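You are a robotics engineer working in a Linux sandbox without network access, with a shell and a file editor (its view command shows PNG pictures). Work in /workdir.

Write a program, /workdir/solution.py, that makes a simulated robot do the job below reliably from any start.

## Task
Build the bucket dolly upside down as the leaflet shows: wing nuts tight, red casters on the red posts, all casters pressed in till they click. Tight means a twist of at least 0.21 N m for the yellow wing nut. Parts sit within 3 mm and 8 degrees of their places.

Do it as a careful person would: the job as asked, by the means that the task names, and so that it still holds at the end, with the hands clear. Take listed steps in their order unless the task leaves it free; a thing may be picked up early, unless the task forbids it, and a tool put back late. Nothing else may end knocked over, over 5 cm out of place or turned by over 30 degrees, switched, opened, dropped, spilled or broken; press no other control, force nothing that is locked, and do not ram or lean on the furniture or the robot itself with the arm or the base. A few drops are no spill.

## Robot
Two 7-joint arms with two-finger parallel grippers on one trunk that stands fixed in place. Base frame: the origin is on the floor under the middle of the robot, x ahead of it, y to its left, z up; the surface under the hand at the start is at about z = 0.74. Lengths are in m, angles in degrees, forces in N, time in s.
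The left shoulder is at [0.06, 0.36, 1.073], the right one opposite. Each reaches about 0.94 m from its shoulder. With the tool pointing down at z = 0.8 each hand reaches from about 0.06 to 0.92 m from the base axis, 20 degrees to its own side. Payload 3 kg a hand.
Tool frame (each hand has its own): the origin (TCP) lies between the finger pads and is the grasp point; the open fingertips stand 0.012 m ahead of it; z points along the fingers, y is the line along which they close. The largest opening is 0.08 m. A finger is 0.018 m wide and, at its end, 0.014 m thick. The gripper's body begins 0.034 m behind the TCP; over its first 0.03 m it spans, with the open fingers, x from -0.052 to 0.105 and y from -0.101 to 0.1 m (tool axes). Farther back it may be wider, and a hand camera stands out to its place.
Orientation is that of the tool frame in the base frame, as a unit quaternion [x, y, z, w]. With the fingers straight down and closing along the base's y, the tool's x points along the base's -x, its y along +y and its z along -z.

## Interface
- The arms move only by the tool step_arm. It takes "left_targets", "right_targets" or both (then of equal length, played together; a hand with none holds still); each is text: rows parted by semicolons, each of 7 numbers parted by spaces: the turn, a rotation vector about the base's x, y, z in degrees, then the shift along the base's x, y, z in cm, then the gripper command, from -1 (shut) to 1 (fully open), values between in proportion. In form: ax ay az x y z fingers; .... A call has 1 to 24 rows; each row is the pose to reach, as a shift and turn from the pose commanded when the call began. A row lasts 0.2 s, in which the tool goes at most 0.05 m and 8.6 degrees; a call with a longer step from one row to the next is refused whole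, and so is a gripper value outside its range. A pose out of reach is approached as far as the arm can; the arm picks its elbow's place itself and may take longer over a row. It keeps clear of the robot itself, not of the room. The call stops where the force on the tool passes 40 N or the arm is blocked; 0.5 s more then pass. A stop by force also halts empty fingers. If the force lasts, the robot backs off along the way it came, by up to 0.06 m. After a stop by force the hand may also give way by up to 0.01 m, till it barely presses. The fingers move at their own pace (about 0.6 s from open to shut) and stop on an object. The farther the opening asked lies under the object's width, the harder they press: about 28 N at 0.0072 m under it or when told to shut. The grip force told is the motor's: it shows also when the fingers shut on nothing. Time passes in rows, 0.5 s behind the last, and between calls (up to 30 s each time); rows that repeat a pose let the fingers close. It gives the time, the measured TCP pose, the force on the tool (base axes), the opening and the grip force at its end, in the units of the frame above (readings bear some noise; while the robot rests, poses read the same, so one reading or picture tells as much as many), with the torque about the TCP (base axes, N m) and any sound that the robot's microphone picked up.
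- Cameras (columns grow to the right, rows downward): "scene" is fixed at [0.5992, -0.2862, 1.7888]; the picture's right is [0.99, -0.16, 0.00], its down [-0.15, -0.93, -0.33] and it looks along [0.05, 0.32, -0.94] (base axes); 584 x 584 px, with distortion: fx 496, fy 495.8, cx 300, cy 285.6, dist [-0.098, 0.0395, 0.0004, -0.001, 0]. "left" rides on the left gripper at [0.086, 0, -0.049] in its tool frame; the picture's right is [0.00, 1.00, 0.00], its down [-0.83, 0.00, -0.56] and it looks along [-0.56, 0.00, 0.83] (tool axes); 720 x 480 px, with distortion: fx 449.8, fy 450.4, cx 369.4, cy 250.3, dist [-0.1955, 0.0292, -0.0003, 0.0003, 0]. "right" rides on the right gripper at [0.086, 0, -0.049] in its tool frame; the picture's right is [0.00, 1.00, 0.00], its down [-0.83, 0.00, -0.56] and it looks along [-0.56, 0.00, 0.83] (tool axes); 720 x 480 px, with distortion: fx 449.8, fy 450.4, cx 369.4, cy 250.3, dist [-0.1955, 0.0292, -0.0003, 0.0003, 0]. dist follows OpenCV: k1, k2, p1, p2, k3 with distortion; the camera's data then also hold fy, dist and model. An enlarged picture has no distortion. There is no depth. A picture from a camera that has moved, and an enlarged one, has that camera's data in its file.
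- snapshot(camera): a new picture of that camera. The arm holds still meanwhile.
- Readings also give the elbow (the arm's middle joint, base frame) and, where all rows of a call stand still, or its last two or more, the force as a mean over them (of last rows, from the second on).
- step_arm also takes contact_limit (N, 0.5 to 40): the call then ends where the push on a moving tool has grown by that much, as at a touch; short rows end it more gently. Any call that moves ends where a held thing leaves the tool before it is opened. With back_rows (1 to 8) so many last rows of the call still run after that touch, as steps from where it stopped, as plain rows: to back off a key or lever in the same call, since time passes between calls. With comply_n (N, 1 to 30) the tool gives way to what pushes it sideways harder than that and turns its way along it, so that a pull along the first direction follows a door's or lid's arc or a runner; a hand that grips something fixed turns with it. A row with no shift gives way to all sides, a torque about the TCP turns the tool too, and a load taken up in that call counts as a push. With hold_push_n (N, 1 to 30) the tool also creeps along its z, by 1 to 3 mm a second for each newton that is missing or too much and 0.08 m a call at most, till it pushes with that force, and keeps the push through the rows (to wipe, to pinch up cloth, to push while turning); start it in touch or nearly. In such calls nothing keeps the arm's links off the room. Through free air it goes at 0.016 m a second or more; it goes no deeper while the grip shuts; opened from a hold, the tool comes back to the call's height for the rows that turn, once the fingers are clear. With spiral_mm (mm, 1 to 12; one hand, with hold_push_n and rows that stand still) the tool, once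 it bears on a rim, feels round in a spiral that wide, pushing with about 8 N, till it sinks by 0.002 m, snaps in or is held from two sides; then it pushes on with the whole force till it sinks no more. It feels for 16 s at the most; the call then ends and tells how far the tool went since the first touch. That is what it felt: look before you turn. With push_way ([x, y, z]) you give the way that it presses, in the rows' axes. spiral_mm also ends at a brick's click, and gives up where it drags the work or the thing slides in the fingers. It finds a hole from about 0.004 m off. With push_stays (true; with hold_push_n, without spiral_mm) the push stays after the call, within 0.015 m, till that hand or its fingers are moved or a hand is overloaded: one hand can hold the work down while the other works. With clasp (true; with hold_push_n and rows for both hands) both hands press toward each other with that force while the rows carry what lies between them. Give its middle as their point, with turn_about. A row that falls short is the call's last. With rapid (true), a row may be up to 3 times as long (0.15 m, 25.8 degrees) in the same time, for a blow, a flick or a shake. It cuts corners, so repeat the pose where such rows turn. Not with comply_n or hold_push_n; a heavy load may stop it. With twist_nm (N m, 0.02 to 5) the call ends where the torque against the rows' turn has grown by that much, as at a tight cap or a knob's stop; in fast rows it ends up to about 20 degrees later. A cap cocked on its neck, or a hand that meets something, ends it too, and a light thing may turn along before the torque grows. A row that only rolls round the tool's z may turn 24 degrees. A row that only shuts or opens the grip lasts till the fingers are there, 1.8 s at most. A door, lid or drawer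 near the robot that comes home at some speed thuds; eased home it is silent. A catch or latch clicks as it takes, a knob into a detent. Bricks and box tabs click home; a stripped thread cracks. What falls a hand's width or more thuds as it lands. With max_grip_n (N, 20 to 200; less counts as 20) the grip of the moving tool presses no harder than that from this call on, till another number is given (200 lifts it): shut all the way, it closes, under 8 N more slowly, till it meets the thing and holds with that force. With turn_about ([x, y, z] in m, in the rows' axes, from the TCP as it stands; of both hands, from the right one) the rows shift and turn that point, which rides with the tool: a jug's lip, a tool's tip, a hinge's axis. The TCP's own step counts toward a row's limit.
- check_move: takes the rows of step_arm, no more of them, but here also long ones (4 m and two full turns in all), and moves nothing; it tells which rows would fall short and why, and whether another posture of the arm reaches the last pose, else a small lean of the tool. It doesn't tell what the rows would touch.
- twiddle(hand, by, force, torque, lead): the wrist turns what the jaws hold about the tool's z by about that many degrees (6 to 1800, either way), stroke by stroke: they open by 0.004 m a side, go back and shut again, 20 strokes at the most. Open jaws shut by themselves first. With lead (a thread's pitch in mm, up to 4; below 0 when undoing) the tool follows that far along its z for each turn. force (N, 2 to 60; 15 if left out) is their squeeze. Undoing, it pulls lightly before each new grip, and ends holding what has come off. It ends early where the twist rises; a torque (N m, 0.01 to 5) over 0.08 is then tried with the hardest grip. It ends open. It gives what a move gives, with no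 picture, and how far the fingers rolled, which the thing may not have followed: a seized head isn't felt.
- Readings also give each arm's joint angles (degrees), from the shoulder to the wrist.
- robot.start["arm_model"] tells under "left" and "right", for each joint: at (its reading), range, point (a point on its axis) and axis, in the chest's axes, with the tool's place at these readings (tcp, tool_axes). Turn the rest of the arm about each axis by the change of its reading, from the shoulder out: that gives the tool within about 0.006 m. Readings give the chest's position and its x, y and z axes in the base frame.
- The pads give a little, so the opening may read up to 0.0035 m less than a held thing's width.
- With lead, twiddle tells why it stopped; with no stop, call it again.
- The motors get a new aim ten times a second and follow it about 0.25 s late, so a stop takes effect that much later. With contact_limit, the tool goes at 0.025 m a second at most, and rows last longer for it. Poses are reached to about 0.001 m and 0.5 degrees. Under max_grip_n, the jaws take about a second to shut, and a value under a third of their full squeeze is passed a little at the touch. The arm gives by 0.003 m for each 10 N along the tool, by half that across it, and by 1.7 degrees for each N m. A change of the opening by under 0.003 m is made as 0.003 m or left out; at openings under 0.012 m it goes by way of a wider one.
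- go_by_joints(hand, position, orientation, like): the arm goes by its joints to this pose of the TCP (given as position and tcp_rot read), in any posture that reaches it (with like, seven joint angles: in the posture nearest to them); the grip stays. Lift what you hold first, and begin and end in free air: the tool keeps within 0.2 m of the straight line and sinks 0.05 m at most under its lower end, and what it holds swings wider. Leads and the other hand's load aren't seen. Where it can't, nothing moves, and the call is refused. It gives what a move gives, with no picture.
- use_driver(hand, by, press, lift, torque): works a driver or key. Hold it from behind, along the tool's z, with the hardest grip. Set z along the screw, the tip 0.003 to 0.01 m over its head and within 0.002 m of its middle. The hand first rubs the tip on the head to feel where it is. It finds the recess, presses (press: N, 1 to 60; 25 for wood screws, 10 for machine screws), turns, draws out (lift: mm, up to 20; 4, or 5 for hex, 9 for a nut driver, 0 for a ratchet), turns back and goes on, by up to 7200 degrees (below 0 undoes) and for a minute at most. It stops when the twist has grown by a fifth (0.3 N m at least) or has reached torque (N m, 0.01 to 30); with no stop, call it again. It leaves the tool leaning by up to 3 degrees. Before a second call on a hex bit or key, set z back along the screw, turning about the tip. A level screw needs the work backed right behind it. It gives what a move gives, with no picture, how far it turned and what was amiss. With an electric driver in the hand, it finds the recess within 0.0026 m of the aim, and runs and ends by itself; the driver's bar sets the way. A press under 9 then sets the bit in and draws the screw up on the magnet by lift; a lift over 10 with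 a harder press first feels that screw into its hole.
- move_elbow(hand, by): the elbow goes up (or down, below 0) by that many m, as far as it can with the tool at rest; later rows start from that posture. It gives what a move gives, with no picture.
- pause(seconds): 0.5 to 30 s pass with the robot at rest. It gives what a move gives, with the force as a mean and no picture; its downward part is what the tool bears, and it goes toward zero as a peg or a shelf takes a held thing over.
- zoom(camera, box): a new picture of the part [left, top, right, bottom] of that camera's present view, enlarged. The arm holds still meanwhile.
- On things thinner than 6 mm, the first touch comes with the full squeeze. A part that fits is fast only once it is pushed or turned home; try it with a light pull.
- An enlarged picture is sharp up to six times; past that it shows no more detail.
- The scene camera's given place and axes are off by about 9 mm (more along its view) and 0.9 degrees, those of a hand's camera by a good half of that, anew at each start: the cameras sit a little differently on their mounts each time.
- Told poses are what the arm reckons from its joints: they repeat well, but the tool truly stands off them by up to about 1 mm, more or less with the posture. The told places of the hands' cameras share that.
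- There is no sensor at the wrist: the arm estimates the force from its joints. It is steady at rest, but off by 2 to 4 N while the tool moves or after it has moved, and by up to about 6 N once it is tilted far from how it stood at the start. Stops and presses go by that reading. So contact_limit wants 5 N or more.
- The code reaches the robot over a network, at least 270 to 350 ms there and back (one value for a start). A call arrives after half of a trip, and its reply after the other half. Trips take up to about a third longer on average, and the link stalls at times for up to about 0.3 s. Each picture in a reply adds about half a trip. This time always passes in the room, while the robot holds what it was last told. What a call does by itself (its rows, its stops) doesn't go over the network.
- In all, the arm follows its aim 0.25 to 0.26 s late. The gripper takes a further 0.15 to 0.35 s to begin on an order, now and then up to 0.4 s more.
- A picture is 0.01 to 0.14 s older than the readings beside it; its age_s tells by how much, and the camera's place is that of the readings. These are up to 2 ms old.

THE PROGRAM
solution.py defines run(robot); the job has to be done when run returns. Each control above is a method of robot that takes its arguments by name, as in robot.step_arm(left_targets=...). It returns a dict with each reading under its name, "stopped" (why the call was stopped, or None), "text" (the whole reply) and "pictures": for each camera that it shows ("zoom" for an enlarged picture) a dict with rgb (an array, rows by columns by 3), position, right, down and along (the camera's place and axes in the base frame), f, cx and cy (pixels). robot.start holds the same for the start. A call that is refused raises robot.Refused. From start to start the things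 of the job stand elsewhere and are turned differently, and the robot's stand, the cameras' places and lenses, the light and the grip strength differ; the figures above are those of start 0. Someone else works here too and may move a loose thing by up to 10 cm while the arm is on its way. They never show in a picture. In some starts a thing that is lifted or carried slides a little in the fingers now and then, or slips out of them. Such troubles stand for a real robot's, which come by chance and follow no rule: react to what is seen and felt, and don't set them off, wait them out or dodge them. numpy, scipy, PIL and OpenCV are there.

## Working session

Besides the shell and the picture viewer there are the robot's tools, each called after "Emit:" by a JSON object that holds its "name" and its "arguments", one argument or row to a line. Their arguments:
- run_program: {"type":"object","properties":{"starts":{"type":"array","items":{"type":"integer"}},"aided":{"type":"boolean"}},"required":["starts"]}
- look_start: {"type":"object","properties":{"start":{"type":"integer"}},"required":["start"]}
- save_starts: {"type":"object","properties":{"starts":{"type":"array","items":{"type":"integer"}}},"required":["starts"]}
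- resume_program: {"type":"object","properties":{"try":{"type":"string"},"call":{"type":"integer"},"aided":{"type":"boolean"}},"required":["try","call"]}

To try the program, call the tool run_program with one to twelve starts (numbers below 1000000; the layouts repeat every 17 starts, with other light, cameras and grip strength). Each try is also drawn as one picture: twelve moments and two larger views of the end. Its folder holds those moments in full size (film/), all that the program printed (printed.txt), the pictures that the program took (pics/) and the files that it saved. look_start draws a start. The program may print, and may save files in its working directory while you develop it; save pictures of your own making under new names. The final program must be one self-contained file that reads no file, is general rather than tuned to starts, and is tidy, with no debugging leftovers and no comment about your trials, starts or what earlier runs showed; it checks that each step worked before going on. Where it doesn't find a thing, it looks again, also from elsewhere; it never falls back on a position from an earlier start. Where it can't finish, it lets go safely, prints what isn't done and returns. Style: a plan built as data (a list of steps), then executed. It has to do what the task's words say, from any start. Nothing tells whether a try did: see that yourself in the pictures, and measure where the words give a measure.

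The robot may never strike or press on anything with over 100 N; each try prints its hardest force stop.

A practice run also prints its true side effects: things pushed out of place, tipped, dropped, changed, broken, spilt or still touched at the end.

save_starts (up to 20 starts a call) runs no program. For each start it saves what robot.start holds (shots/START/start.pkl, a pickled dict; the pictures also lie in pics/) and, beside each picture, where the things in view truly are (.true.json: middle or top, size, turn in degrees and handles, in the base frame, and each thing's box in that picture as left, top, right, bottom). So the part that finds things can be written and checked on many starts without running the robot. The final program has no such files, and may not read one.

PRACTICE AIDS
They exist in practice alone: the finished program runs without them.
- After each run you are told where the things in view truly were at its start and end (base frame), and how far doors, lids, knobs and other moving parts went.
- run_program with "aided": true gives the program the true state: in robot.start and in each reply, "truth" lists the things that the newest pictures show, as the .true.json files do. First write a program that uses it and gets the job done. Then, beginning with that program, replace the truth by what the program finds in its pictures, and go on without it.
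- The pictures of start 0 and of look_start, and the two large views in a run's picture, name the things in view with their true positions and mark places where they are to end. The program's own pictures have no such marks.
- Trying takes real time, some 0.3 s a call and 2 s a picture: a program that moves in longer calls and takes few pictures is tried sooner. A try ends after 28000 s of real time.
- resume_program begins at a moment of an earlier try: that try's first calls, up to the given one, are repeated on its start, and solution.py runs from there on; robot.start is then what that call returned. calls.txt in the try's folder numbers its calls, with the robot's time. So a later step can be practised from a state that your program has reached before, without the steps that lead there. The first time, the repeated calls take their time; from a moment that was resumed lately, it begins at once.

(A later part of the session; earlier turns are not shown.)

```bash
cd /workdir; cat src/i_*.py
```

```text
# ---------------------------------------------------------------- choosing grasps, places and ways

def box_points(xs, ys, zs):
    return np.array(list(itertools.product(xs, ys, zs)), float) * MM


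def carried(tools, points):
    """Points given in the tool's frame, for each of many tool poses."""
    return points @ tools[:, :3, :3].transpose(0, 2, 1) + tools[:, None, :3, 3]


def ramp(value, fine, bad):
    return np.clip((value - fine) / (bad - fine), 0, 1)


STAND_OFF, HOVER, FINGER_SLACK = 70 * MM, 18 * MM, 4.5 * MM
BODY = np.vstack([box_points((-22, 0, 22), range(-102, 103, 12), [-34]), box_points((-52, -40), (-18, -6, 6, 18), (-44, -56)),
                  box_points((72, 85, 98, 112), (-17, -6, 6, 17), [-40])])
UPPER_BODY = np.vstack([box_points((-28, 28), range(-96, 97, 24), (-66, -100)), box_points([-48], (-12, 12), (-70, -90)),
                        box_points((52, 80, 105), (-12, 12), [-75]), box_points((-38, 0, 38), (-38, 0, 38), (-125, -160)),
                        box_points((-20, 20), (75, 100), [-130])])
BALL = 56 * MM * np.vstack([sphere_points(44)[19:], -Z])
ELBOW_SWIVELS = np.radians((-45, 0, 45))
ONE_FINGER = np.vstack([box_points((-9, -3, 3, 9), (0.5, 6, 12, 18.5), [12])]
                       + [box_points((-9, 0, 9), (0.5, 10, thick), [z]) for z, thick in ((0, 20), (-12, 25), (-24, 31))])
FINGERS = np.vstack([ONE_FINGER, ONE_FINGER * (1, -1, 1)])
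RELAY_COST, MAKESHIFT_COST, DEAD_END, GOOD_ENOUGH = 3.0, 11.0, 40.0, 8.0

Pick = namedtuple("Pick", "cost arm thing tool opening width within", defaults=[None] * 6)
Place = namedtuple("Place", "cost target tool")


@dataclass
class Target:
    """Where a part may go: its pose on the thing that bears the seat, or in the room."""
    seat: Seat
    anchor: Thing
    within: np.ndarray

    @property
    def at(self):
        return self.within if self.anchor is None else self.anchor.at @ self.within


@dataclass
class Load:
    """A part in a hand, with its pose in the tool's frame."""
    arm: Arm
    kind: str
    within: np.ndarray
    width: float
    fumbles: int = 0


@functools.cache
def firm_grasps(kind):
    """The kind's grasps in which the fingers meet only the faces meant; those that hide a caster's stem cost more."""
    shape, kept = SHAPES[kind], []
    for grasp in KINDS[kind].grasps:
        u, v, w = apply(inverse(grasp.at), shape.points).T
        if np.abs(v[(np.abs(u) < 11 * MM) & (w < 13.5 * MM)]).max() < grasp.width / 2 + MM:
            eye = (grasp.at @ CAMERA_IN_TOOL)[:3, 3]
            blind = kind.endswith("caster") and shape.hides(np.array([6 * MM * unit(eye * (1, 1, 0)) - 0.02 * Z]), eye).any()
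            kept.append(grasp._replace(cost=grasp.cost + 0.8 * blind))
    return kept


class Relief:
    """The height of everything, widened by three margins."""

    def __init__(self, heights):
        self.tight, self.wide, self.broad = (cv2.dilate(heights, ROOM.disc(radius * MM)) for radius in (2, 6, 14))

    @staticmethod
    def above(heights, points):
        return (points[..., 2] - heights[ROOM.cells(points)]).min(axis=-1)

    def finger_room(self, tools, widths):
        """The room under the fingers, a little wider open than the widths, with the least and with a good margin."""
        points = carried(tools, FINGERS + np.sign(FINGERS) * Y * np.reshape(widths, (-1, 1, 1)) / 2)
        return self.above(self.tight, points), self.above(self.wide, points)

    def body_room(self, arm, tools):
        """The room under the gripper's body, its camera and the links of the wrist, wherever the elbow may stand."""
        links = [tools[:, :3, 3] - WRIST_TO_TOOL * tools[:, :3, 2]]
        for wrist, forearm, hinge, *_ in (arm.posture(tools, swivel) for swivel in ELBOW_SWIVELS):
            links += [wrist, wrist + 0.076 * hinge, wrist + 0.06 * hinge - 0.13 * forearm]
        balls = (np.stack(links, axis=1)[:, :, None] + BALL).reshape(len(tools), len(links) * len(BALL), 3)
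        return np.min([self.above(self.wide, carried(tools, BODY)), self.above(self.broad, carried(tools, UPPER_BODY)),
                       self.above(self.broad, balls) - 3 * MM], axis=0)


class Planner:
    def __init__(self, world, arms):
        self.world, self.arms = world, arms
        self.failures, self.latest, self.outlooks = [], None, {}

    def strain(self, arm, relief, tools, widths):
        """What it costs to work at these tool poses: infinite where the arm doesn't reach or the hand doesn't fit."""
        shape = tools.shape[:-2]
        tools, widths = tools.reshape(-1, 4, 4), np.broadcast_to(widths, shape).ravel()
        cost = np.full(len(tools), np.inf)
        lean = np.degrees(np.arccos(np.clip(-tools[:, 2, 2], -1, 1)))
        usable = np.flatnonzero((lean < 62) & (np.linalg.norm(tools[:, :2, 3] - arm.shoulder[:2], axis=1) < 0.95))
        for index in np.array_split(usable, 1 + len(usable) // 8000):
            index = index[arm.reaches(tools[index])]
            index = index[arm.reaches(tools[index] @ shift(z=-STAND_OFF)) & arm.reaches(shift(z=0.045) @ tools[index])]
            tight, wide = relief.finger_room(tools[index], widths[index])
            index, tight, wide = (values[tight > MM] for values in (index, tight, wide))
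            body = np.minimum(relief.body_room(arm, tools[index]), relief.body_room(arm, tools[index] @ shift(z=-STAND_OFF)))
            posture = arm.posture(tools[index])
            cost[index] = (np.where(body > 2 * MM, ramp(body, 15 * MM, 2 * MM), np.inf) + (lean[index] / 30) ** 2
                           + 1.5 * ramp(wide, 0, -8 * MM) + 0.7 * ramp(tight, 3.5 * MM, MM)
                           + ramp(posture.slack, 15 * MM, 3 * MM) + ramp(posture.bend, 22, 10)
                           + ramp(np.abs(posture.twist), 125, TWIST_RANGE) + np.abs(posture.twist) / 400)
        for failed_arm, failed in self.failures:
            alike = np.sum(tools[:, :3, :3] * failed[:3, :3], axis=(1, 2)) > 2.85
            cost += 2.5 * (failed_arm is arm) * alike * (np.linalg.norm(tools[:, :3, 3] - failed[:3, 3], axis=1) < 0.025)
        return cost.reshape(shape)

    @staticmethod
    def way_cost(arm, tools):
        """A small cost for getting to these poses, so that a choice once made is kept."""
        far = np.linalg.norm(tools[..., :3, 3] - arm.pose[:3, 3], axis=-1)
        turned = np.sum(tools[..., :3, :3] * arm.pose[:3, :3], axis=(-2, -1))
        return 0.6 * ramp(far, 0.1, 0.6) + 0.6 * ramp(turned, 2.99, 2.93) + 0.6 * ramp(far, 0.075, 0.1)

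    def free_spots(self, relief):
        """Flat places well inside the table: some that both hands reach, and some of the roomiest."""
        world = self.world
        low = cv2.erode(relief.tight, ROOM.disc(0.012))
        flat = (relief.broad - low < 1.5 * MM) & (distance_inside(world.table) > 0.05) & (world.bulky == 0)
        points = ROOM.points(TABLE)[::10, ::10].reshape(-1, 3)
        points = points[flat[ROOM.cells(points)]]
        points[:, 2] = [world.floor_at(point) for point in points]
        reach = np.array([np.linalg.norm(points[:, :2] - arm.shoulder[:2], axis=1) for arm in self.arms])
        room = np.minimum(distance_inside(relief.tight < TABLE + 0.02)[ROOM.cells(points)], 0.11)
        away = np.linalg.norm(points - world.base.core, axis=1)
        usable = ((reach.min(axis=0) < 0.79) & (away < 0.5) & (np.abs(relief.tight[ROOM.cells(points)] - points[:, 2]) < 3 * MM)
                  & ((away > 0.2) | all(seat in world.built for seat in NUT_SEATS)))
        spots = []
        for merit, total in ((room / 2 - reach.max(axis=0), 7), (room - away / 8, 14)):
            for k in np.argsort(-merit):
                if usable[k] and len(spots) < total and all(length(points[k] - spot) > 0.05 for spot in spots):
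                    spots.append(points[k])
        return spots

    def relays(self, kind, relief, rests, floor=OPEN_FLOOR):
        """Where a part may be set down on its way, to be taken anew."""
        shape, targets = SHAPES[kind], []
        outline = evenly(shape.points, 120)
        for spot, rest in itertools.product(self.free_spots(relief), rests):
            for yaw in ANY_TURN[:1] if kind == "socket" and rest[2, 2] > 0.99 else ANY_TURN:
                at = pose(turn(Z, yaw) @ rest)
                at[:3, 3] = spot - apply(at, shape.middle) * (1, 1, 0) - apply(at, shape.corners)[:, 2].min() * Z
                if relief.wide[ROOM.cells(apply(at, outline))].max() < spot[2] + 2.5 * MM:
                    targets.append(Target(floor, None, at))
        if kind.endswith("caster"):
            targets += [Target(seat, anchor, seat.at @ spin(Z, angle))
                        for seat, anchor in self.world.holders() for angle in seat.turns
                        if seat.kind != kind and self.vacant(anchor.at @ seat.at)]
        return targets

    @staticmethod
    def rests_for(kind, upturned):
        return KINDS[kind].set_down if upturned or kind.endswith("caster") else KINDS[kind].set_down[:1]

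    def remoteness(self, point):
        return min(length((point - arm.shoulder)[:2]) for arm in self.arms)

    def vacant(self, at):
        """Whether no loose part is in or over the mouth of a seat."""
        around = at[:3, 3] + np.array([radius * MM * toward(angle) for radius in (0, 10, 20) for angle in ANY_TURN[::2]])
        return not any(thing.shape.hides(apply(inverse(thing.at), around - 2 * MM * Z), apply(inverse(thing.at), around + Z)).any()
                       for thing in self.world.loose)

    def seat_value(self, seat):
        """Far casters come first, while the hand has room."""
        return 6 * (seat in CASTER_SEATS) * (0.9 - self.remoteness(apply(self.world.base.at, seat.at[:3, 3])))

    def outlook(self, kind, rests):
        """The targets for a kind of part, the cost that remains at each, and the least cost in all for each arm and grasp."""
        key = kind, np.array(rests).tobytes()
        if key not in self.outlooks:
            relays = self.relays(kind, Relief(self.world.heights()), rests) if rests else []
            relief = Relief(self.world.heights([part for part in self.world.loose if part.kind == kind]))
            self.outlooks[key] = self.weigh_targets(kind, relief, relays)
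        return self.outlooks[key]

    def weigh_targets(self, kind, relief, relays):
        base = self.world.base
        finals = [Target(seat, base, seat.at @ spin(Z, angle)) for seat in SEATS for angle in seat.turns
                  if seat.kind == kind and seat not in self.world.built]
        targets = finals + relays
        values = np.array([self.seat_value(final.seat) for final in finals] + [DEAD_END] * len(relays))
        if not targets:
            return targets, values, {arm: np.inf for arm in self.arms}
        tools, widths, own = self.tools_for(kind, [shift(z=t.seat.let_go_at) @ t.at for t in targets], firm_grasps(kind))
        costs = {arm: self.strain(arm, relief, tools, widths).min(axis=1) for arm in self.arms}
        extra = np.array([RELAY_COST + (t.anchor is base) for t in relays])
        for _ in range(4):
            onward = {arm: (costs[arm] + values[:, None]).min(axis=0) for arm in self.arms}
            again = np.min([(costs[arm] + own + onward[arm]).min(axis=1) for arm in self.arms], axis=0)
            values[len(finals):] = np.minimum(again[len(finals):] + extra, DEAD_END)
        return targets, values, onward

    @staticmethod
    def tools_for(kind, poses, grasps):
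        """Tool poses by pose, symmetry and grasp; and each grasp's width and own cost."""
        turns = np.array([spin(Z, angle) for angle in KINDS[kind].symmetries])
        at, widths, own = (np.array(column) for column in zip(*grasps))
        return np.array(poses)[:, None, None] @ turns[:, None] @ at, widths, own

    def buried(self, thing):
        """Whether another loose part lies over this one."""
        points = apply(thing.at, evenly(thing.shape.points, 100))
        return any(other.shape.hides(apply(inverse(other.at), points), apply(inverse(other.at), points + Z), -MM).sum() > 3
                   for other in self.world.loose if other is not thing)

    def cheapest(self, arm, thing, relief, tools, widths, costs):
        """The best of many tool poses on a thing: its cost, and its index into the flattened poses."""
        cost = (self.strain(arm, relief, tools, widths) + self.way_cost(arm, tools) + costs + 3 * thing.misses).ravel()
        return cost.min(), cost.argmin()

    def firm_pick(self, arm, thing, relief, onward):
        tools, widths, own = self.tools_for(thing.kind, [thing.at], firm_grasps(thing.kind))
        cost, k = self.cheapest(arm, thing, relief, tools, widths, own + onward + 4 * self.buried(thing))
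        tool, width = tools.reshape(-1, 4, 4)[k], widths[k % len(widths)]
        return Pick(cost, arm, thing, tool, width + 2 * FINGER_SLACK, width, inverse(tool) @ thing.at)

    @staticmethod
    @functools.cache
    def set_down_costs(kind):
        """For each makeshift grasp, how hard it is to lay the part on a bare table with it."""
        _, shut, _, widths, _ = makeshift_grasps(kind)
        costs = [np.full(len(shut), 5.0)]
        for rest in KINDS[kind].set_down:
            up = rest[2] @ shut[:, :3]
            fingers = (up[:, :3] @ FINGERS.T).min(axis=1) - np.abs(up[:, 1]) * widths / 2
            room = np.minimum(fingers, (up[:, :3] @ BODY[::2].T).min(axis=1) - 3 * MM) + up[:, 3] - (SHAPES[kind].corners @ rest[2]).min()
            costs.append(np.where(room > 0, (np.degrees(np.arccos(np.clip(-up[:, 2], -1, 1))) / 30) ** 2, np.inf))
        return np.min(costs, axis=0)

    def makeshift_pick(self, arm, thing, relief, onward):
        tools, shut, extents, widths, own = makeshift_grasps(thing.kind)
        extents, own = np.maximum(extents - 3 * MM, 4 * MM), own + self.set_down_costs(thing.kind)
        cost, k = self.cheapest(arm, thing, relief, thing.at @ tools, extents, own + onward + 4 * self.buried(thing))
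        return Pick(cost + MAKESHIFT_COST, arm, thing, thing.at @ tools[k], extents[k] + 2 * FINGER_SLACK, widths[k], inverse(shut[k]))

    def choose_pick(self, things):
        """The part, arm and grasp with which a seat is filled most easily."""
        around, kinds = {thing: Relief(self.world.heights([thing])) for thing in things}, {thing.kind for thing in things}
        for with_relays in (False, True):
            upturned = any(tilt(thing.at) > 100 for thing in things)
            onward = {kind: self.outlook(kind, self.rests_for(kind, upturned) if with_relays else [])[2] for kind in kinds}
            picks = [self.firm_pick(arm, thing, around[thing], onward[thing.kind][arm]) for thing in things for arm in self.arms]
            if min(pick.cost for pick in picks) < GOOD_ENOUGH:
                break
        if min(pick.cost for pick in picks) > MAKESHIFT_COST + 3:
            picks += [self.makeshift_pick(arm, thing, around[thing], min(np.min(cost) for cost in onward[thing.kind].values()))
                      for thing in things for arm in self.arms]
        return self.feasible(picks, f"no grasp brings the {things[0].kind} to its seat")

    def can_pick(self, things):
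        try:
            return bool(things and self.choose_pick(things))
        except Trouble:
            return False

    def best_place(self, load, relief, targets, values):
        if not targets:
            return Place(np.inf, None, None)
        tools = self.tools_for(load.kind, [t.at for t in targets], [Grasp(inverse(load.within), load.width, 0)])[0][:, :, 0]
        lifted = np.array([shift(z=t.seat.let_go_at) for t in targets])[:, None] @ tools
        cost = self.strain(load.arm, relief, lifted, load.width) + np.reshape(values, (-1, 1)) + self.way_cost(load.arm, tools)
        k = np.unravel_index(cost.argmin(), cost.shape)
        return Place(cost[k], targets[k[0]], tools[k])

    def choose_place(self, load, finish):
        """Where the held part goes next (to its seat only with finish), and the tool's pose for the part to end there."""
        world, relief = self.world, Relief(self.world.heights())
        seats = [seat for seat in world.open_seats(load.kind) if finish and self.vacant(world.base.at @ seat.at)]
        rests = self.rests_for(load.kind, angle_between(load.within[:3, 2], -Z) > 60)
        for relay_rests, limit in (([], GOOD_ENOUGH), (rests, np.inf)):
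            targets, values, _ = self.outlook(load.kind, relay_rests)
            barred = [t.seat.kind == load.kind and t.seat not in seats for t in targets]
            place = self.best_place(load, relief, targets, np.where(barred, np.inf, values))
            if place.cost < limit:
                return place
        targets = self.relays(load.kind, relief, [(load.arm.pose @ load.within)[:3, :3]], LAST_RESORT)
        targets = [target for target in targets if target.anchor is None]
        places = [self.best_place(load, relief, targets, [10 * self.remoteness(t.at[:3, 3]) for t in targets])]
        return self.feasible(places, f"no place takes the {load.kind} as it is held")

    def lowest(self, load, place):
        """How far above its end the part is when it comes to rest or the fingers run out of room."""
        seat = place.target.seat
        heights = np.arange(seat.rests_at + 0.5 * MM, seat.let_go_at, MM)
        tools = np.array([shift(z=height) @ place.tool for height in heights])
        return min(heights[Relief(self.world.heights()).finger_room(tools, load.width)[0] > MM], default=seat.let_go_at)

    def choose_handle(self, move):
        """The arm and the grasp on a post with which to draw the base along."""
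        base = self.world.base
        relief = Relief(self.world.heights([base, *(self.world.built.get(seat) for seat in SOCKET_SEATS)]))
        tools, width = base.at @ np.array([grasp.at for grasp in POST_GRASPS]), POST_GRASPS[0].width
        lever = np.linalg.norm(np.cross(tools[:, :3, 3] - base.core, unit(move))[:, 2:], axis=1)
        pushing = (tools[:, :3, 3] - base.core) @ move < 0
        picks = []
        for arm in self.arms:
            costs = 20 * lever + 3 * pushing + np.where(arm.reaches(shift(*move) @ tools, 2), 0, np.inf)
            cost, k = self.cheapest(arm, base, relief, tools, width, costs)
            picks.append(Pick(cost, arm, base, tools[k], width + 3 * FINGER_SLACK, width))
        return self.feasible(picks, "no post is within reach")

    def choose_touch(self, caster):
        """The arm and the pose at which its shut fingertips bear on top of a caster's wheel."""
        relief, top, picks = Relief(self.world.heights([caster])), apply(caster.at, WHEEL) + 0.025 * Z, []
        rotations = [turn(Z, yaw) @ turn(Y, lean) @ DOWN for yaw in ANY_TURN for lean in either_way(0, 8, 16, 24, 32, 40)]
        tools = np.array([pose(r, top - r @ (-9 * MM * np.sign(round(r[2, 0], 3)), 0, 12 * MM)) for r in rotations])
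        for arm in self.arms:
            cost, k = self.cheapest(arm, caster, relief, tools, 0.0, 0.0)
            picks.append(Pick(cost, arm, caster, tools[k], 0.0))
        return self.feasible(picks, "the caster is out of reach")

    @staticmethod
    def feasible(choices, complaint):
        best = min(choices, key=lambda choice: choice.cost)
        if best.cost >= DEAD_END:
            raise Trouble(complaint)
        return best

    def turning_room(self, nut, point, opening):
        """The arm that can turn farthest with its upright tool at the point over a nut, and its lowest and highest yaw."""
        relief, ranges = Relief(self.world.heights([nut])), []
        for arm in self.arms:
            yaws = heading(point - arm.shoulder) + TWIST_MIDDLE * arm.side + np.arange(-150, 151, 10)
            tools = np.array([pose(pointing(yaw), point) for yaw in yaws])
            labels, count = ndimage.label(np.isfinite(self.strain(arm, relief, tools, opening - 2 * FINGER_SLACK)))
            for run in (yaws[labels == k + 1] for k in range(count)):
                ranges.append((np.ptp(run) + 100 * arm.posture(tools[0]).slack - 30 * self.way_cost(arm, tools).min(), arm, run))
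        if not ranges or np.ptp(max(ranges, key=lambda entry: entry[0])[2]) < 190:
            raise Trouble("no hand has room to turn the nut")
        _, arm, run = max(ranges, key=lambda entry: entry[0])
        return arm, run[0], run[-1]

    def route(self, arm, goal, width, load):
        """Rows that lead over everything to the goal, as low as may be; None if the joints allow no way."""
        relief = Relief(self.world.heights())
        for height in min(arm.pose[2, 3], goal[2, 3]) + np.arange(0, 0.31, 0.025):
            start, end = arm.raised(arm.pose, height), arm.raised(goal, height)
            for way in arm.swings(start, end):
                tools = np.array([blend(a, b, share) for a, b in zip(way, way[1:]) for share in (0, 1 / 3, 2 / 3)] + [end])
                rooms = [relief.finger_room(tools, width)[1], relief.body_room(arm, tools)]
                if load is not None:
                    rooms.append(relief.above(relief.wide, carried(tools @ load.within, evenly(SHAPES[load.kind].points, 80))))
                if np.min(rooms) > 13 * MM:
                    up = [] if start is arm.pose else straight(arm.pose, start) + [start]
                    return up + list(way[1:]) + ([] if end is goal else [end] + straight(end, goal))
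        return None

    def base_shift(self):
        """How to move the base so that its studs and posts are within easy reach, clear of all else."""
        world, base = self.world, self.world.base
        others = cv2.dilate(world.heights([base, *world.built.values()]), ROOM.disc(6 * MM))
        outline = apply(base.at, base.shape.points)
        on_table = distance_inside(world.table)

        def shortfall(move):
            def far(seats):
                points = np.array([apply(base.at, seat.at[:3, 3]) + move for seat in seats])
                return np.min([np.linalg.norm(points[:, :2] - arm.shoulder[:2], axis=1) for arm in self.arms], axis=0)
            return 10 * np.sum((far(NUT_SEATS) - 0.775).clip(0)) + np.sum((far(CASTER_SEATS) - 0.785).clip(0)) + 0.15 * length(move)

        def clear(move):
            way = outline + np.linspace(0, 1, 16)[1:, None, None] * move
            grazed = (others[ROOM.cells(way)] > way[..., 2] + 2 * MM).sum(axis=1)
            at_first = (others[ROOM.cells(outline)] > outline[:, 2] + 2 * MM).sum()
            return grazed.max() <= at_first and on_table[ROOM.cells(base.core + move)] > 0.125

        moves = sorted(box_points(range(0, -201, -5), range(-60, 61, 10), [0]), key=shortfall)
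        best = next((move for move in moves if not move.any() or clear(move)))
        return best if shortfall(best) < shortfall(np.zeros(3)) - 0.012 else None
```

```bash
cd /workdir; sed -n 1,300p src/j_*.py
```

```text
# ---------------------------------------------------------------- the steps of the job

CALIBRATION = (12, 12, 10, 8, 6, 5, 4, 4, 3, 3, 2, 2, 1.5, 1.5)
CALIBRATION_VIEWS = ((80, (0, 0)), (0, (0, -25)), (-60, (10, 10)), (-130, (0, 0)))
FAR = 0.835
PITCH, NUT_HOLD, NUT_OPENING, NUT_CLEAR = MM, 19.5 * MM, 38 * MM, 16 * MM
STILL = (np.zeros(3), np.zeros(3), 0.0)


class Job:
    def __init__(self, robot):
        self.robot = robot
        self.arms = [Arm(robot, "left"), Arm(robot, "right")]
        self.scene = Camera("scene", spread(0.02, 0.1))
        self.world = World()
        self.planner = Planner(self.world, self.arms)
        self.load = None
        self.done = set()

    # ------------------------------------------------------------ getting about

    def travel(self, arm, goal, opening=None):
        """Takes one hand over everything to the goal, with the other arm out of the way."""
        for other in self.arms:
            if other is not arm and goal is not arm.parking:
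                self.park(other)
        load = self.load if self.load and self.load.arm is arm else None
        if load is None:
            arm.opening = arm.opening if opening is None else min(opening, WIDEST)
        if self.world.ground is None:
            rows = next((way[1:] for way in arm.swings(arm.pose, goal)), None)
        else:
            rows = self.planner.route(arm, goal, load.width if load else max(arm.opening, arm.width), load)
        if rows is not None:
            arm.follow(rows)
        else:
            arm.go(arm.raised(arm.pose, TABLE + 0.26))
            arm.go_by_joints(arm.raised(goal, TABLE + 0.26))
            arm.go(goal)

    def park(self, arm):
        if not near(arm.pose, arm.parking, 0.02, 10):
            self.travel(arm, arm.parking)
        if arm.parked_joints is None:
            arm.parked_joints = arm.joints
        elif np.abs(arm.joints - arm.parked_joints).max() > 35:
            arm.go_by_joints(arm.parking, arm.parked_joints)

    def hand(self, arm):
        """What the hand itself hides from its camera."""
        held = self.load and self.load.arm is arm
        return arm.fingers() + ([(SHAPES[self.load.kind], arm.pose @ self.load.within)] if held else [])

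    def view_from_above(self, arm, point, distance, twist=0.0, lean=(0.0, 0.0)):
        """A hand's picture of the point, or of the nearest place to it that the arm allows."""
        relief = self.world.ground is not None and Relief(self.world.heights())
        for pull in np.arange(0, 0.35, 0.02):
            aim = point + pull * arm.inward(point)
            bearing = heading(aim - arm.shoulder)
            tool = arm.facing(aim, distance, bearing + twist, turn(Z, bearing)[:2, :2] @ lean)
            if arm.reaches(tool, 4) and tool[0, 3] < 0.8 and (not relief or relief.body_room(arm, tool[None])[0] > 0.04):
                self.travel(arm, tool, WIDEST)
                return arm.look()
        raise Trouble("no place to look from")

    # ------------------------------------------------------------ finding things

    def overview(self, _):
        """Finds the base roughly, and from it the table, the trays and what else stands about."""
        for arm in self.arms:
            self.park(arm)
        view = self.scene.take(self.robot)
        at = find_base(view, WORK_MIDDLE, 0.5)
        if at is not None:
            level = shift(z=TABLE - at[2, 3])
            self.scene.mount, at = inverse(view.told) @ level @ view.place, level @ at
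        for arm in self.arms:
            if at is None:
                at = find_base(self.view_from_above(arm, WORK_MIDDLE + 0.1 * arm.side * Y, 0.42, -45 * arm.side), WORK_MIDDLE, 0.35)
        if at is None:
            raise Trouble("the base isn't in sight")
        self.world.base = Thing("base", at)
        self.world.map_room(view)
        self.done.add("the table")

    def calibrate(self, arms):
        """Learns how a hand's camera truly sits from four views of the base."""
        arm, base = arms[0], self.world.base
        arm.camera.mount = np.eye(4)
        views = [self.view_from_above(arm, base.core, 0.3, twist * arm.side, np.array(lean) * (1, arm.side))
                 for twist, lean in CALIBRATION_VIEWS]
        found = {view: find_base(view, base.at[:3, 3], 0.06, base.at) for view in views}
        views, at = [view for view in views if found[view] is not None], None
        if len(views) > 2:
            at = reconcile(base.shape, [found[view] for view in views], views)
            at = fit(base.shape, at, views, CALIBRATION[2:], UPRIGHT, calibrate=arm.camera)
        if at is None or min(match_quality(base.shape, at, view) for view in views) < 0.35:
            self.done.discard("the table")
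            raise Trouble(f"the {arm.name} camera's views of the base don't agree")
        base.at = at
        self.done.add(arm)

    def scene_scan(self, whole, centre, radius=0.26):
        """An enlarged scene picture of a place on the table."""
        pixels = whole.pixels(centre + radius * np.array([toward(angle) for angle in ANY_TURN]))
        side = int(min(whole.size.min() - 4, np.ptp(pixels, axis=0).max()))
        low = np.clip((pixels.min(axis=0) + pixels.max(axis=0) - side) / 2, 0, whole.size - 1 - side).astype(int)
        return Scan(self.scene.take(self.robot, [*low, *(low + side)]), centre, radius + 0.01, ())

    def calibrate_scene(self, whole, close):
        """Learns how the scene camera truly sits from the base's pose as a hand saw it."""
        base = self.world.base
        seen = find_base(whole, base.at[:3, 3], 0.05, base.at)
        if seen is None or not near(seen, base.at, 0.045, 4):
            self.done -= {"the table", self.arms[-1]}
            raise Trouble("the base isn't where the hand saw it")
        self.scene.mount = inverse(whole.told) @ base.at @ inverse(seen) @ whole.place
        fit(base.shape, base.at, [close], CALIBRATION[3:], FIXED, calibrate=self.scene)
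        self.done.add(self.scene)

    def survey(self, _=None):
        """With the hands out of the way, checks all that is known and looks for the parts that aren't."""
        world, base = self.world, self.world.base
        if self.load:
            self.put(finish=False)
        for arm in self.arms:
            self.park(arm)
        whole = self.scene.take(self.robot)
        if self.scene in self.done and world.refit(base, whole) < SEEN:
            self.move_base(find_base(whole, base.at[:3, 3], 0.3, base.at))
        middle = np.array([WORK_MIDDLE[0], base.core[1], TABLE + 2 * MM])
        scans = [self.scene_scan(whole, middle + y * Y) for y in (0, 0.27, -0.27)]
        if self.scene not in self.done:
            self.calibrate_scene(whole, scans[0].view)
        covered = world.map_room(whole)
        for thing in world.things():
            share, view = max(((world.in_sight(thing, scan.view), scan.view) for scan in scans), key=lambda pair: pair[0])
            if share > 0.5 and world.refit(thing, view) < (SEEN if thing in world.loose else 0.25):
                world.forget(thing)
        for seat in SEATS:
            if world.missing(seat.kind) and seat in world.open_seats(seat.kind):
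                world.look_in_seat(seat, scans[0].view)
        for kind in KINDS:
            tray = next((tray for tray in world.trays if (tray.kind == "caster tray") == kind.endswith("caster")), base)
            world.seek(kind, sorted(scans, key=lambda scan: length(scan.centre - tray.core)), world.missing(kind))
        world.map_ground(whole, covered)
        self.done.add("the parts")
        return whole

    def move_base(self, at):
        if at is None:
            raise Trouble("the base isn't where it was")
        if not near(at, self.world.base.at, 0.02, 10):
            self.done -= {"the base's place"}
        self.world.base.at = at

    def refind_base(self, arm, span):
        base = self.world.base
        self.move_base(find_base(self.view_from_above(arm, base.core, 0.29, -45 * arm.side), base.at[:3, 3], span, base.at))

    def hunt(self, kinds):
        """Looks for a missing part all over the table: from afar, then with the hands."""
        world = self.world
        whole = self.survey()
        spots = [np.array([x, world.base.core[1] + y, TABLE + 2 * MM])
                 for y in (0, 0.25, -0.25, 0.5, -0.5) for x in (0.64, 0.86)]
        spots = [spot for spot in spots if world.table[ROOM.cells(spot)]]

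        def scans():
            yield [self.scene_scan(whole, spot, 0.17) for spot in spots]
            for spot in spots:
                arm = min(self.arms, key=lambda arm: length(spot - arm.shoulder))
                yield [Scan(self.view_from_above(arm, spot, 0.3), spot, 0.2, self.hand(arm))]

        sources = scans()
        while not any(part.kind in kinds for part in world.loose):
            batch = next(sources, None)
            if batch is None:
                raise Trouble(f"no {' or '.join(sorted(kinds))} is in sight")
            for kind in kinds:
                world.seek(kind, batch, world.missing(kind))
        self.planner.outlooks.clear()

    def inspect(self, arm, thing):
        """Looks at a thing from close by; gives it as it is, or the part of its kind that is found beside its place."""
        world, view, hand = self.world, arm.look(), self.hand(arm)
        qualities = world.review(view, hand)
        quality = qualities[thing] if thing in qualities else world.refit(thing, view, hand)
        if thing in world.loose and quality < 0.7:
            world.forget(thing)
            found = world.seek(thing.kind, [Scan(view, np.r_[thing.core[:2], world.floor_at(thing.core)], 0.11, hand)], 1,
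                               [(quality + 0.03, thing)], 0.7)
            if not found:
                world.phantoms.append(thing)
            elif found[0] is not thing:
                self.planner.outlooks.clear()
                found[0].misses, thing, quality = thing.misses, found[0], 1.0
        if quality < (SEEN if thing in world.loose else 0.33) or thing not in world.things():
            raise Trouble(f"the {thing.kind} isn't where it was")
        return thing

    def close_in(self, choose):
        """Goes to where a pick begins, looks, and chooses anew till the choice holds; then goes in."""
        seen = None
        for _ in range(6):
            pick = choose()
            arm, stand_off = pick.arm, pick.tool @ shift(z=-STAND_OFF)
            self.planner.latest = arm, pick.tool
            if seen == (arm, pick.thing) and near(arm.pose, stand_off, 0.045, 35):
                arm.opening = min(pick.opening, WIDEST)
                arm.follow(straight(arm.pose, stand_off) + [stand_off] + straight(stand_off, pick.tool @ shift(z=-0.032), 0.02))
                return pick
            self.travel(arm, stand_off, pick.opening)
            seen = arm, self.inspect(arm, pick.thing)
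        raise Trouble("the looks don't settle on a grasp")

    def grasp(self, pick):
        arm = pick.arm
        if arm.feel(pick.tool) > 3 * MM:
            pick.thing.misses += 0.3
            raise Trouble(f"the fingers met something on their way to the {pick.thing.kind}")
        arm.grip(0)
        if not max(pick.width - 5.5 * MM, 1.5 * MM) < arm.width < pick.width + 3.5 * MM:
            pick.thing.misses += 0.3
            raise Trouble(f"the {pick.thing.kind} isn't in the fingers as meant")

    @staticmethod
    def let_go(arm, width):
        arm.grip(max(width + 2 * FINGER_SLACK, 13 * MM))
        back = arm.pose @ shift(z=-STAND_OFF)
        arm.follow(straight(arm.pose, arm.pose @ shift(z=-0.024), 0.012) + straight(arm.pose @ shift(z=-0.024), back, 0.025))

    # ------------------------------------------------------------ moving things

    def draw_near(self, _):
        """Draws the base toward the robot by a post, so that the hands reach all its seats."""
        world, move = self.world, self.planner.base_shift()
        if move is not None:
            pick = self.close_in(lambda: self.planner.choose_handle(move))
            arm, move = pick.arm, self.planner.base_shift()
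            if move is not None:
                self.grasp(pick)
                start = arm.pose
                arm.feel(shift(*move) @ arm.pose, 16)
                world.base.at = arm.pose @ inverse(start) @ world.base.at
                self.let_go(arm, pick.opening - 2 * FINGER_SLACK)
            self.refind_base(arm, 0.06)
        self.done.add("the base's place")

    def fetch(self, wanted):
        def choose():
            parts = [part for part in self.world.loose if wanted(part)]
            if not parts:
                raise Trouble("the part is no longer there")
            return self.planner.choose_pick(parts)

        pick = self.close_in(choose)
        self.grasp(pick)
        self.world.forget(pick.thing)
        self.load = Load(pick.arm, pick.thing.kind, pick.within, pick.arm.width + MM)
        pick.arm.go(shift(z=0.036) @ pick.arm.pose, 0.009)

    def settle_load(self, view):
        """Finds how the part truly lies in the fingers; it may have slid or turned."""
        load, arm = self.load, self.load.arm
        if arm.width < 1.5 * MM:
            raise Trouble(f"the {load.kind} slipped out")
        shape, axes = SHAPES[load.kind], arm.pose[:3, :3]
        self.world.block_view(view, apply(arm.pose @ load.within, shape.core), shape.radius, arm.fingers())

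        def evidence(at, bar=0.35):
            met, due, _ = edge_tally(shape, at, view)
            return met - bar * due

        at = fit(shape, arm.pose @ load.within, [view], COARSE[3:], spread((1.5, 2.5, 1.5), (1.2, 0.5, 1.2)), axes)
        options = [(evidence(at, 0.3) + 1.5, at)]
        for angle, drop in itertools.product((0, -10, 10, -22, 22, -38, 38, -60, 60), (0, 6 * MM)):
            start = shift(z=-drop) @ arm.pose @ spin(Y, angle) @ load.within
            at = fit(shape, start, [view], COARSE, spread((4, 5, 4), (6, 1, 6)), axes)
            options.append((evidence(at) - abs(angle) / 30, at))
        at = max(options, key=lambda pair: pair[0])[1]
        if likeness(shape, at, view) > SEEN:
            load.within = inverse(arm.pose) @ at
        load.width = arm.width + MM

    def hover_over_place(self, finish):
        """Carries the part over its place, and looks at both till they agree with the plan."""
        world, load, arm, seen = self.world, self.load, self.load.arm, False
        for _ in range(5):
            place = self.planner.choose_place(load, finish)
            hover = shift(z=place.target.seat.mouth + HOVER) @ place.tool
            self.planner.latest = arm, place.tool
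            if seen and near(arm.pose, hover, 0.015, 12):
                return place, hover
            self.travel(arm, hover)
            view = arm.look()
            self.settle_load(view)
            quality = world.review(view, self.hand(arm)).get(world.base, 0)
            seen = place.target.anchor is not world.base or world.pin_base(place.target.seat, view, self.hand(arm)) or quality > 0.33
```

```bash
cd /workdir; sed -n 301,560p src/j_*.py
```

```text
            if not seen:
                self.refind_base(arm, 0.15)
        raise Trouble(f"the looks don't settle on a place for the {load.kind}")

    def lower(self, place, hover):
        """Lowers the held part onto its spot or into its seat, and makes sure that it is in."""
        load, arm, seat = self.load, self.load.arm, place.target.seat
        above, low = (shift(z=height) @ place.tool for height in (seat.mouth + 4 * MM, self.planner.lowest(load, place)))
        arm.follow(straight(arm.pose, hover) + straight(hover, above, 0.008) + [above])
        if place.target.anchor is None:
            arm.feel(low, 6)
            return
        arm.home_in(above)
        hindered, caster = arm.feel(low) > 2.5 * MM, load.kind.endswith("caster")

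        def on_rim():
            return arm.pose[2, 3] - place.tool[2, 3] > seat.mouth - 3 * MM

        if on_rim() and (load.fumbles or not caster):
            arm.play([STILL] * 3, hold_push_n=8, spiral_mm=4, push_way=[0, 0, -1])
        if hindered and caster and not on_rim():
            self.settle_load(arm.look())
        local = inverse(place.target.at) @ arm.pose @ load.within
        if on_rim() or hindered and caster and (length(local[:2, 3]) > 4 * MM or tilt(local) > 7):
            raise Trouble(f"the {load.kind} doesn't go into its place")

    def put(self, finish):
        """Sets the held part into a seat or down on a free spot, lets go, and looks where it is."""
        world, load, arm = self.world, self.load, self.load.arm
        place, hover = self.hover_over_place(finish)
        seat = place.target.seat
        self.lower(place, hover)
        held = arm.pose @ load.within
        part = Thing(load.kind, shift(z=place.target.at[2, 3] + seat.rests_at - held[2, 3]) @ held)
        world.loose.append(part)
        self.load = None
        self.let_go(arm, load.width)
        part = self.inspect(arm, part)
        if seat.kind == part.kind and world.sits(seat, part.at):
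            world.forget(part)
            world.built[seat] = Seated(part.kind, part.at, world.base)
            self.done.discard(seat)

    def gather(self, _):
        """Brings the farthest parts nearer while nothing on the base is in the arm's way."""
        def far(part):
            return self.planner.remoteness(part.core) > FAR

        self.planner.outlooks.clear()
        if not self.load and not self.planner.can_pick([part for part in self.world.loose if far(part)]):
            self.done.add("the far parts")
            return
        if not self.load:
            self.fetch(far)
        self.put(finish=False)

    def fill(self, seats):
        """Moves one part a stage on toward one of the seats."""
        kinds = {seat.kind for seat in seats if seat in self.world.open_seats(seat.kind)}
        if not kinds:
            raise Trouble("the part beneath isn't in place")
        self.planner.outlooks.clear()
        if not self.load:
            if not any(part.kind in kinds for part in self.world.loose):
                self.hunt(kinds)
            self.fetch(lambda part: part.kind in kinds)
        self.put(finish=True)

    # ------------------------------------------------------------ making things fast

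    def seated(self, seat):
        if seat not in self.world.built:
            raise Trouble(f"{seat.name} isn't in place")
        return self.world.built[seat]

    def over_nut(self, arm, nut, yaw, end_yaw):
        """Turns the open hand, clear above the nut, to a new yaw, and lowers it round the nut."""
        arm.opening = NUT_OPENING
        if abs(end_yaw - yaw) > 1:
            arm.play(arm.roll_steps(0, end_yaw - yaw, NUT_OPENING))
        clear = pose(pointing(end_yaw), nut.at[:3, 3] + (NUT_HOLD + NUT_CLEAR) * Z)
        arm.follow(straight(arm.pose, clear) + [clear])
        if arm.feel(shift(z=-NUT_CLEAR) @ clear) > 3 * MM:
            raise Trouble("the fingers met the nut's wings")
        arm.grip(0)
        if not 0.011 < arm.width < 0.019:
            raise Trouble("the nut isn't in the fingers as meant")

    @staticmethod
    def spin_nut(arm, degrees, strokes):
        """Runs the held nut down its thread, stroke by stroke."""
        sink = PITCH * degrees / 360
        for left in range(strokes - 1, -1, -1):
            rows = arm.roll_steps(0, -degrees, 0, (-MM, -MM - sink)) + [(-degrees * Z, -sink * Z, NUT_OPENING)]
            if left:
                rows += arm.roll_steps(-degrees, 0, NUT_OPENING, (-sink, -sink)) + [(np.zeros(3), -sink * Z, 0.0)]
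            arm.play(rows)

    @staticmethod
    def wrench_nut(arm, degrees):
        """Turns the held nut while pressing the base to the table; tells whether its twist rose."""
        push = dict(hold_push_n=float(np.clip(0.6 * arm.squeeze, 17, 21)))
        arm.play([STILL] * 4, **push)
        stiff = arm.play(arm.roll_steps(0, -degrees, 0, rate=12), twist_nm=0.3, **push)
        if stiff:
            arm.play(arm.roll_steps(0, -14, 0, rate=3), twist_nm=0.5, **push)
        arm.grip(NUT_OPENING)
        return stiff

    def tighten(self, seats):
        """Screws a wing nut down till it stops the wrist and its wings have been dragged against the fingers."""
        world, seat = self.world, seats[0]
        nut = self.seated(seat)
        arm, low, high = self.planner.turning_room(nut, nut.at[:3, 3] + NUT_HOLD * Z, NUT_OPENING)
        middle, stiff = (low + high) / 2, False
        start = high - (high - heading(nut.at[:3, 0])) % 180
        self.travel(arm, pose(pointing(start), nut.at[:3, 3] + (NUT_HOLD + 0.04) * Z), NUT_OPENING)
        for _ in range(14):
            before = world.base.at
            self.inspect(arm, nut)
            gap = nut.on_base[2, 3] - seat.at[2, 3]
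            if gap > 4 * MM and not world.sits(seat, nut.at):
                world.forget(nut)
                world.loose.append(Thing("nut", nut.at))
                raise Trouble(f"{seat.name} isn't on its stud")
            yaw = middle + wrapped(yaw_and_lean(arm.pose)[0] - middle)
            lag = wrapped(heading(nut.at[:3, 0]) - yaw, 180)
            if gap < 1.2 * MM and (stiff and 18 < lag < 55 or turn_between(before, world.base.at) > 12):
                self.done.add(seat)
                return
            start = high - (high - heading(nut.at[:3, 0])) % 180
            self.over_nut(arm, nut, yaw, start)
            if gap < 1.7 * MM:
                stiff = self.wrench_nut(arm, min(start - low - 10, 270))
            elif start - 180 < low:
                self.spin_nut(arm, start - low - 10, 1)
            else:
                self.spin_nut(arm, 180, int(np.clip((gap - 1.1 * MM) / (PITCH / 2), 1, 6)))
            held = np.maximum(arm.pose[:3, 3] - NUT_HOLD * Z, (0, -1, (world.base.at @ seat.at)[2, 3]))
            world.base.at = shift(*(held - nut.at[:3, 3])[:2]) @ world.base.at
            nut.at = pose(turn(Z, yaw_and_lean(arm.pose)[0] + 28 * stiff), held)
            arm.play([(np.zeros(3), height * Z, NUT_OPENING) for height in (0.022, 0.044)])
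        raise Trouble(f"{seat.name} doesn't get tight")

    def press(self, seats):
        """Presses a caster into its socket with the shut fingertips till it clicks."""
        seat = seats[0]
        pick = self.close_in(lambda: self.planner.choose_touch(self.seated(seat)))
        arm, heard = pick.arm, pick.arm.snaps
        arm.go(shift(z=6 * MM) @ pick.tool, 0.01)
        touch, idle, depth = pick.tool[2, 3], arm.force[2], -6 * MM
        for step in [14 * MM] + [2 * MM] * 10:
            depth += step
            arm.play([(np.zeros(3), -step * share * Z, 0.0) for share in np.linspace(0, 1, int(step / (2.5 * MM)) + 2)[1:]])
            if arm.snaps > heard:
                self.done.add(seat)
            if seat in self.done or arm.force[2] - idle > 33 or arm.pose[2, 3] < touch - 6 * MM:
                break
        arm.play([(np.zeros(3), (depth + 8 * MM) * share * Z, 0.0) for share in (0.5, 1)])
        arm.go(arm.pose @ shift(z=-0.04))
        if seat not in self.done:
            raise Trouble(f"{seat.name} doesn't click")

    def final_check(self, _):
        self.survey()
        self.done.add("the whole")

    # ------------------------------------------------------------ after trouble

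    def recover(self):
        """Gets the hands clear. A held part stays held for another attempt; else everything is looked at anew."""
        self.planner.failures += [self.planner.latest] * (self.planner.latest is not None)
        self.planner.latest = None
        for arm in self.arms:
            if self.load and self.load.arm is arm:
                arm.grip(0)
                if arm.width > 1.5 * MM:
                    self.load.fumbles += 1
                    arm.go(arm.raised(arm.pose, arm.pose[2, 3] + 0.03), 0.01)
                    continue
                self.load = None
            if arm.pose[2, 3] < TABLE + 0.2:
                arm.grip(arm.width + 2 * FINGER_SLACK if arm.opening == 0 and arm.width > 1.5 * MM else arm.opening)
                arm.go(arm.pose @ shift(z=-0.05), 0.015)
        if not self.load or self.load.fumbles > 2:
            self.done.discard("the parts")

    def leave(self):
        """Lets go of what is held and takes the hands away."""
        if self.load:
            self.put(finish=False)
        for arm in self.arms:
            self.park(arm)


# ---------------------------------------------------------------- the plan

Step = namedtuple("Step", "name action items record attempts")


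def make_plan(job):
    """Each step acts on those of its items that aren't yet in its record."""
    done, built = job.done, job.world.built
    return [Step("find the base and the table", job.overview, ["the table"], done, 5),
            Step("calibrate the hands' cameras", job.calibrate, job.arms, done, 6),
            Step("find the parts", job.survey, ["the parts"], done, 40),
            Step("draw the base within reach", job.draw_near, ["the base's place"], done, 6),
            Step("bring far parts nearer", job.gather, ["the far parts"], done, 6),
            Step("lay the brace over the studs", job.fill, BRACE_SEATS, built, 10),
            Step("set the wing nuts on the studs", job.fill, NUT_SEATS, built, 18),
            Step("tighten the wing nuts", job.tighten, NUT_SEATS, done, 10),
            Step("drop the sockets into the posts", job.fill, SOCKET_SEATS, built, 24),
            Step("stand the casters in the sockets, red on red", job.fill, CASTER_SEATS, built, 32),
            Step("press the casters in till they click", job.press, CASTER_SEATS, done, 13),
            Step("look the dolly over", job.final_check, ["the whole"], done, 2)]


def items_left(step):
    return [item for item in step.items if item not in step.record]


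def attempt(robot, name, action, *arguments):
    try:
        action(*arguments)
        return True
    except (Trouble, robot.Refused) as trouble:
        print(f"{name}: {trouble}")
        return False


def run(robot):
    job = Job(robot)
    plan, used = make_plan(job), Counter()
    while True:
        step = next((step for step in plan if items_left(step) and used[step.name] < step.attempts), None)
        if step is None or any(items_left(first) for first in plan[:min(plan.index(step), 2)]):
            break
        used[step.name] += 1
        if not attempt(robot, step.name, step.action, items_left(step)):
            attempt(robot, "get clear", job.recover)
    if not attempt(robot, "take the hands away", job.leave):
        attempt(robot, "get clear", job.recover)
        attempt(robot, "take the hands away", job.leave)
    undone = [step.name for step in plan if items_left(step) and step.items[0] in SEATS]
    print("Not done: " + "; ".join(undone) if undone else "The dolly is built.")
```

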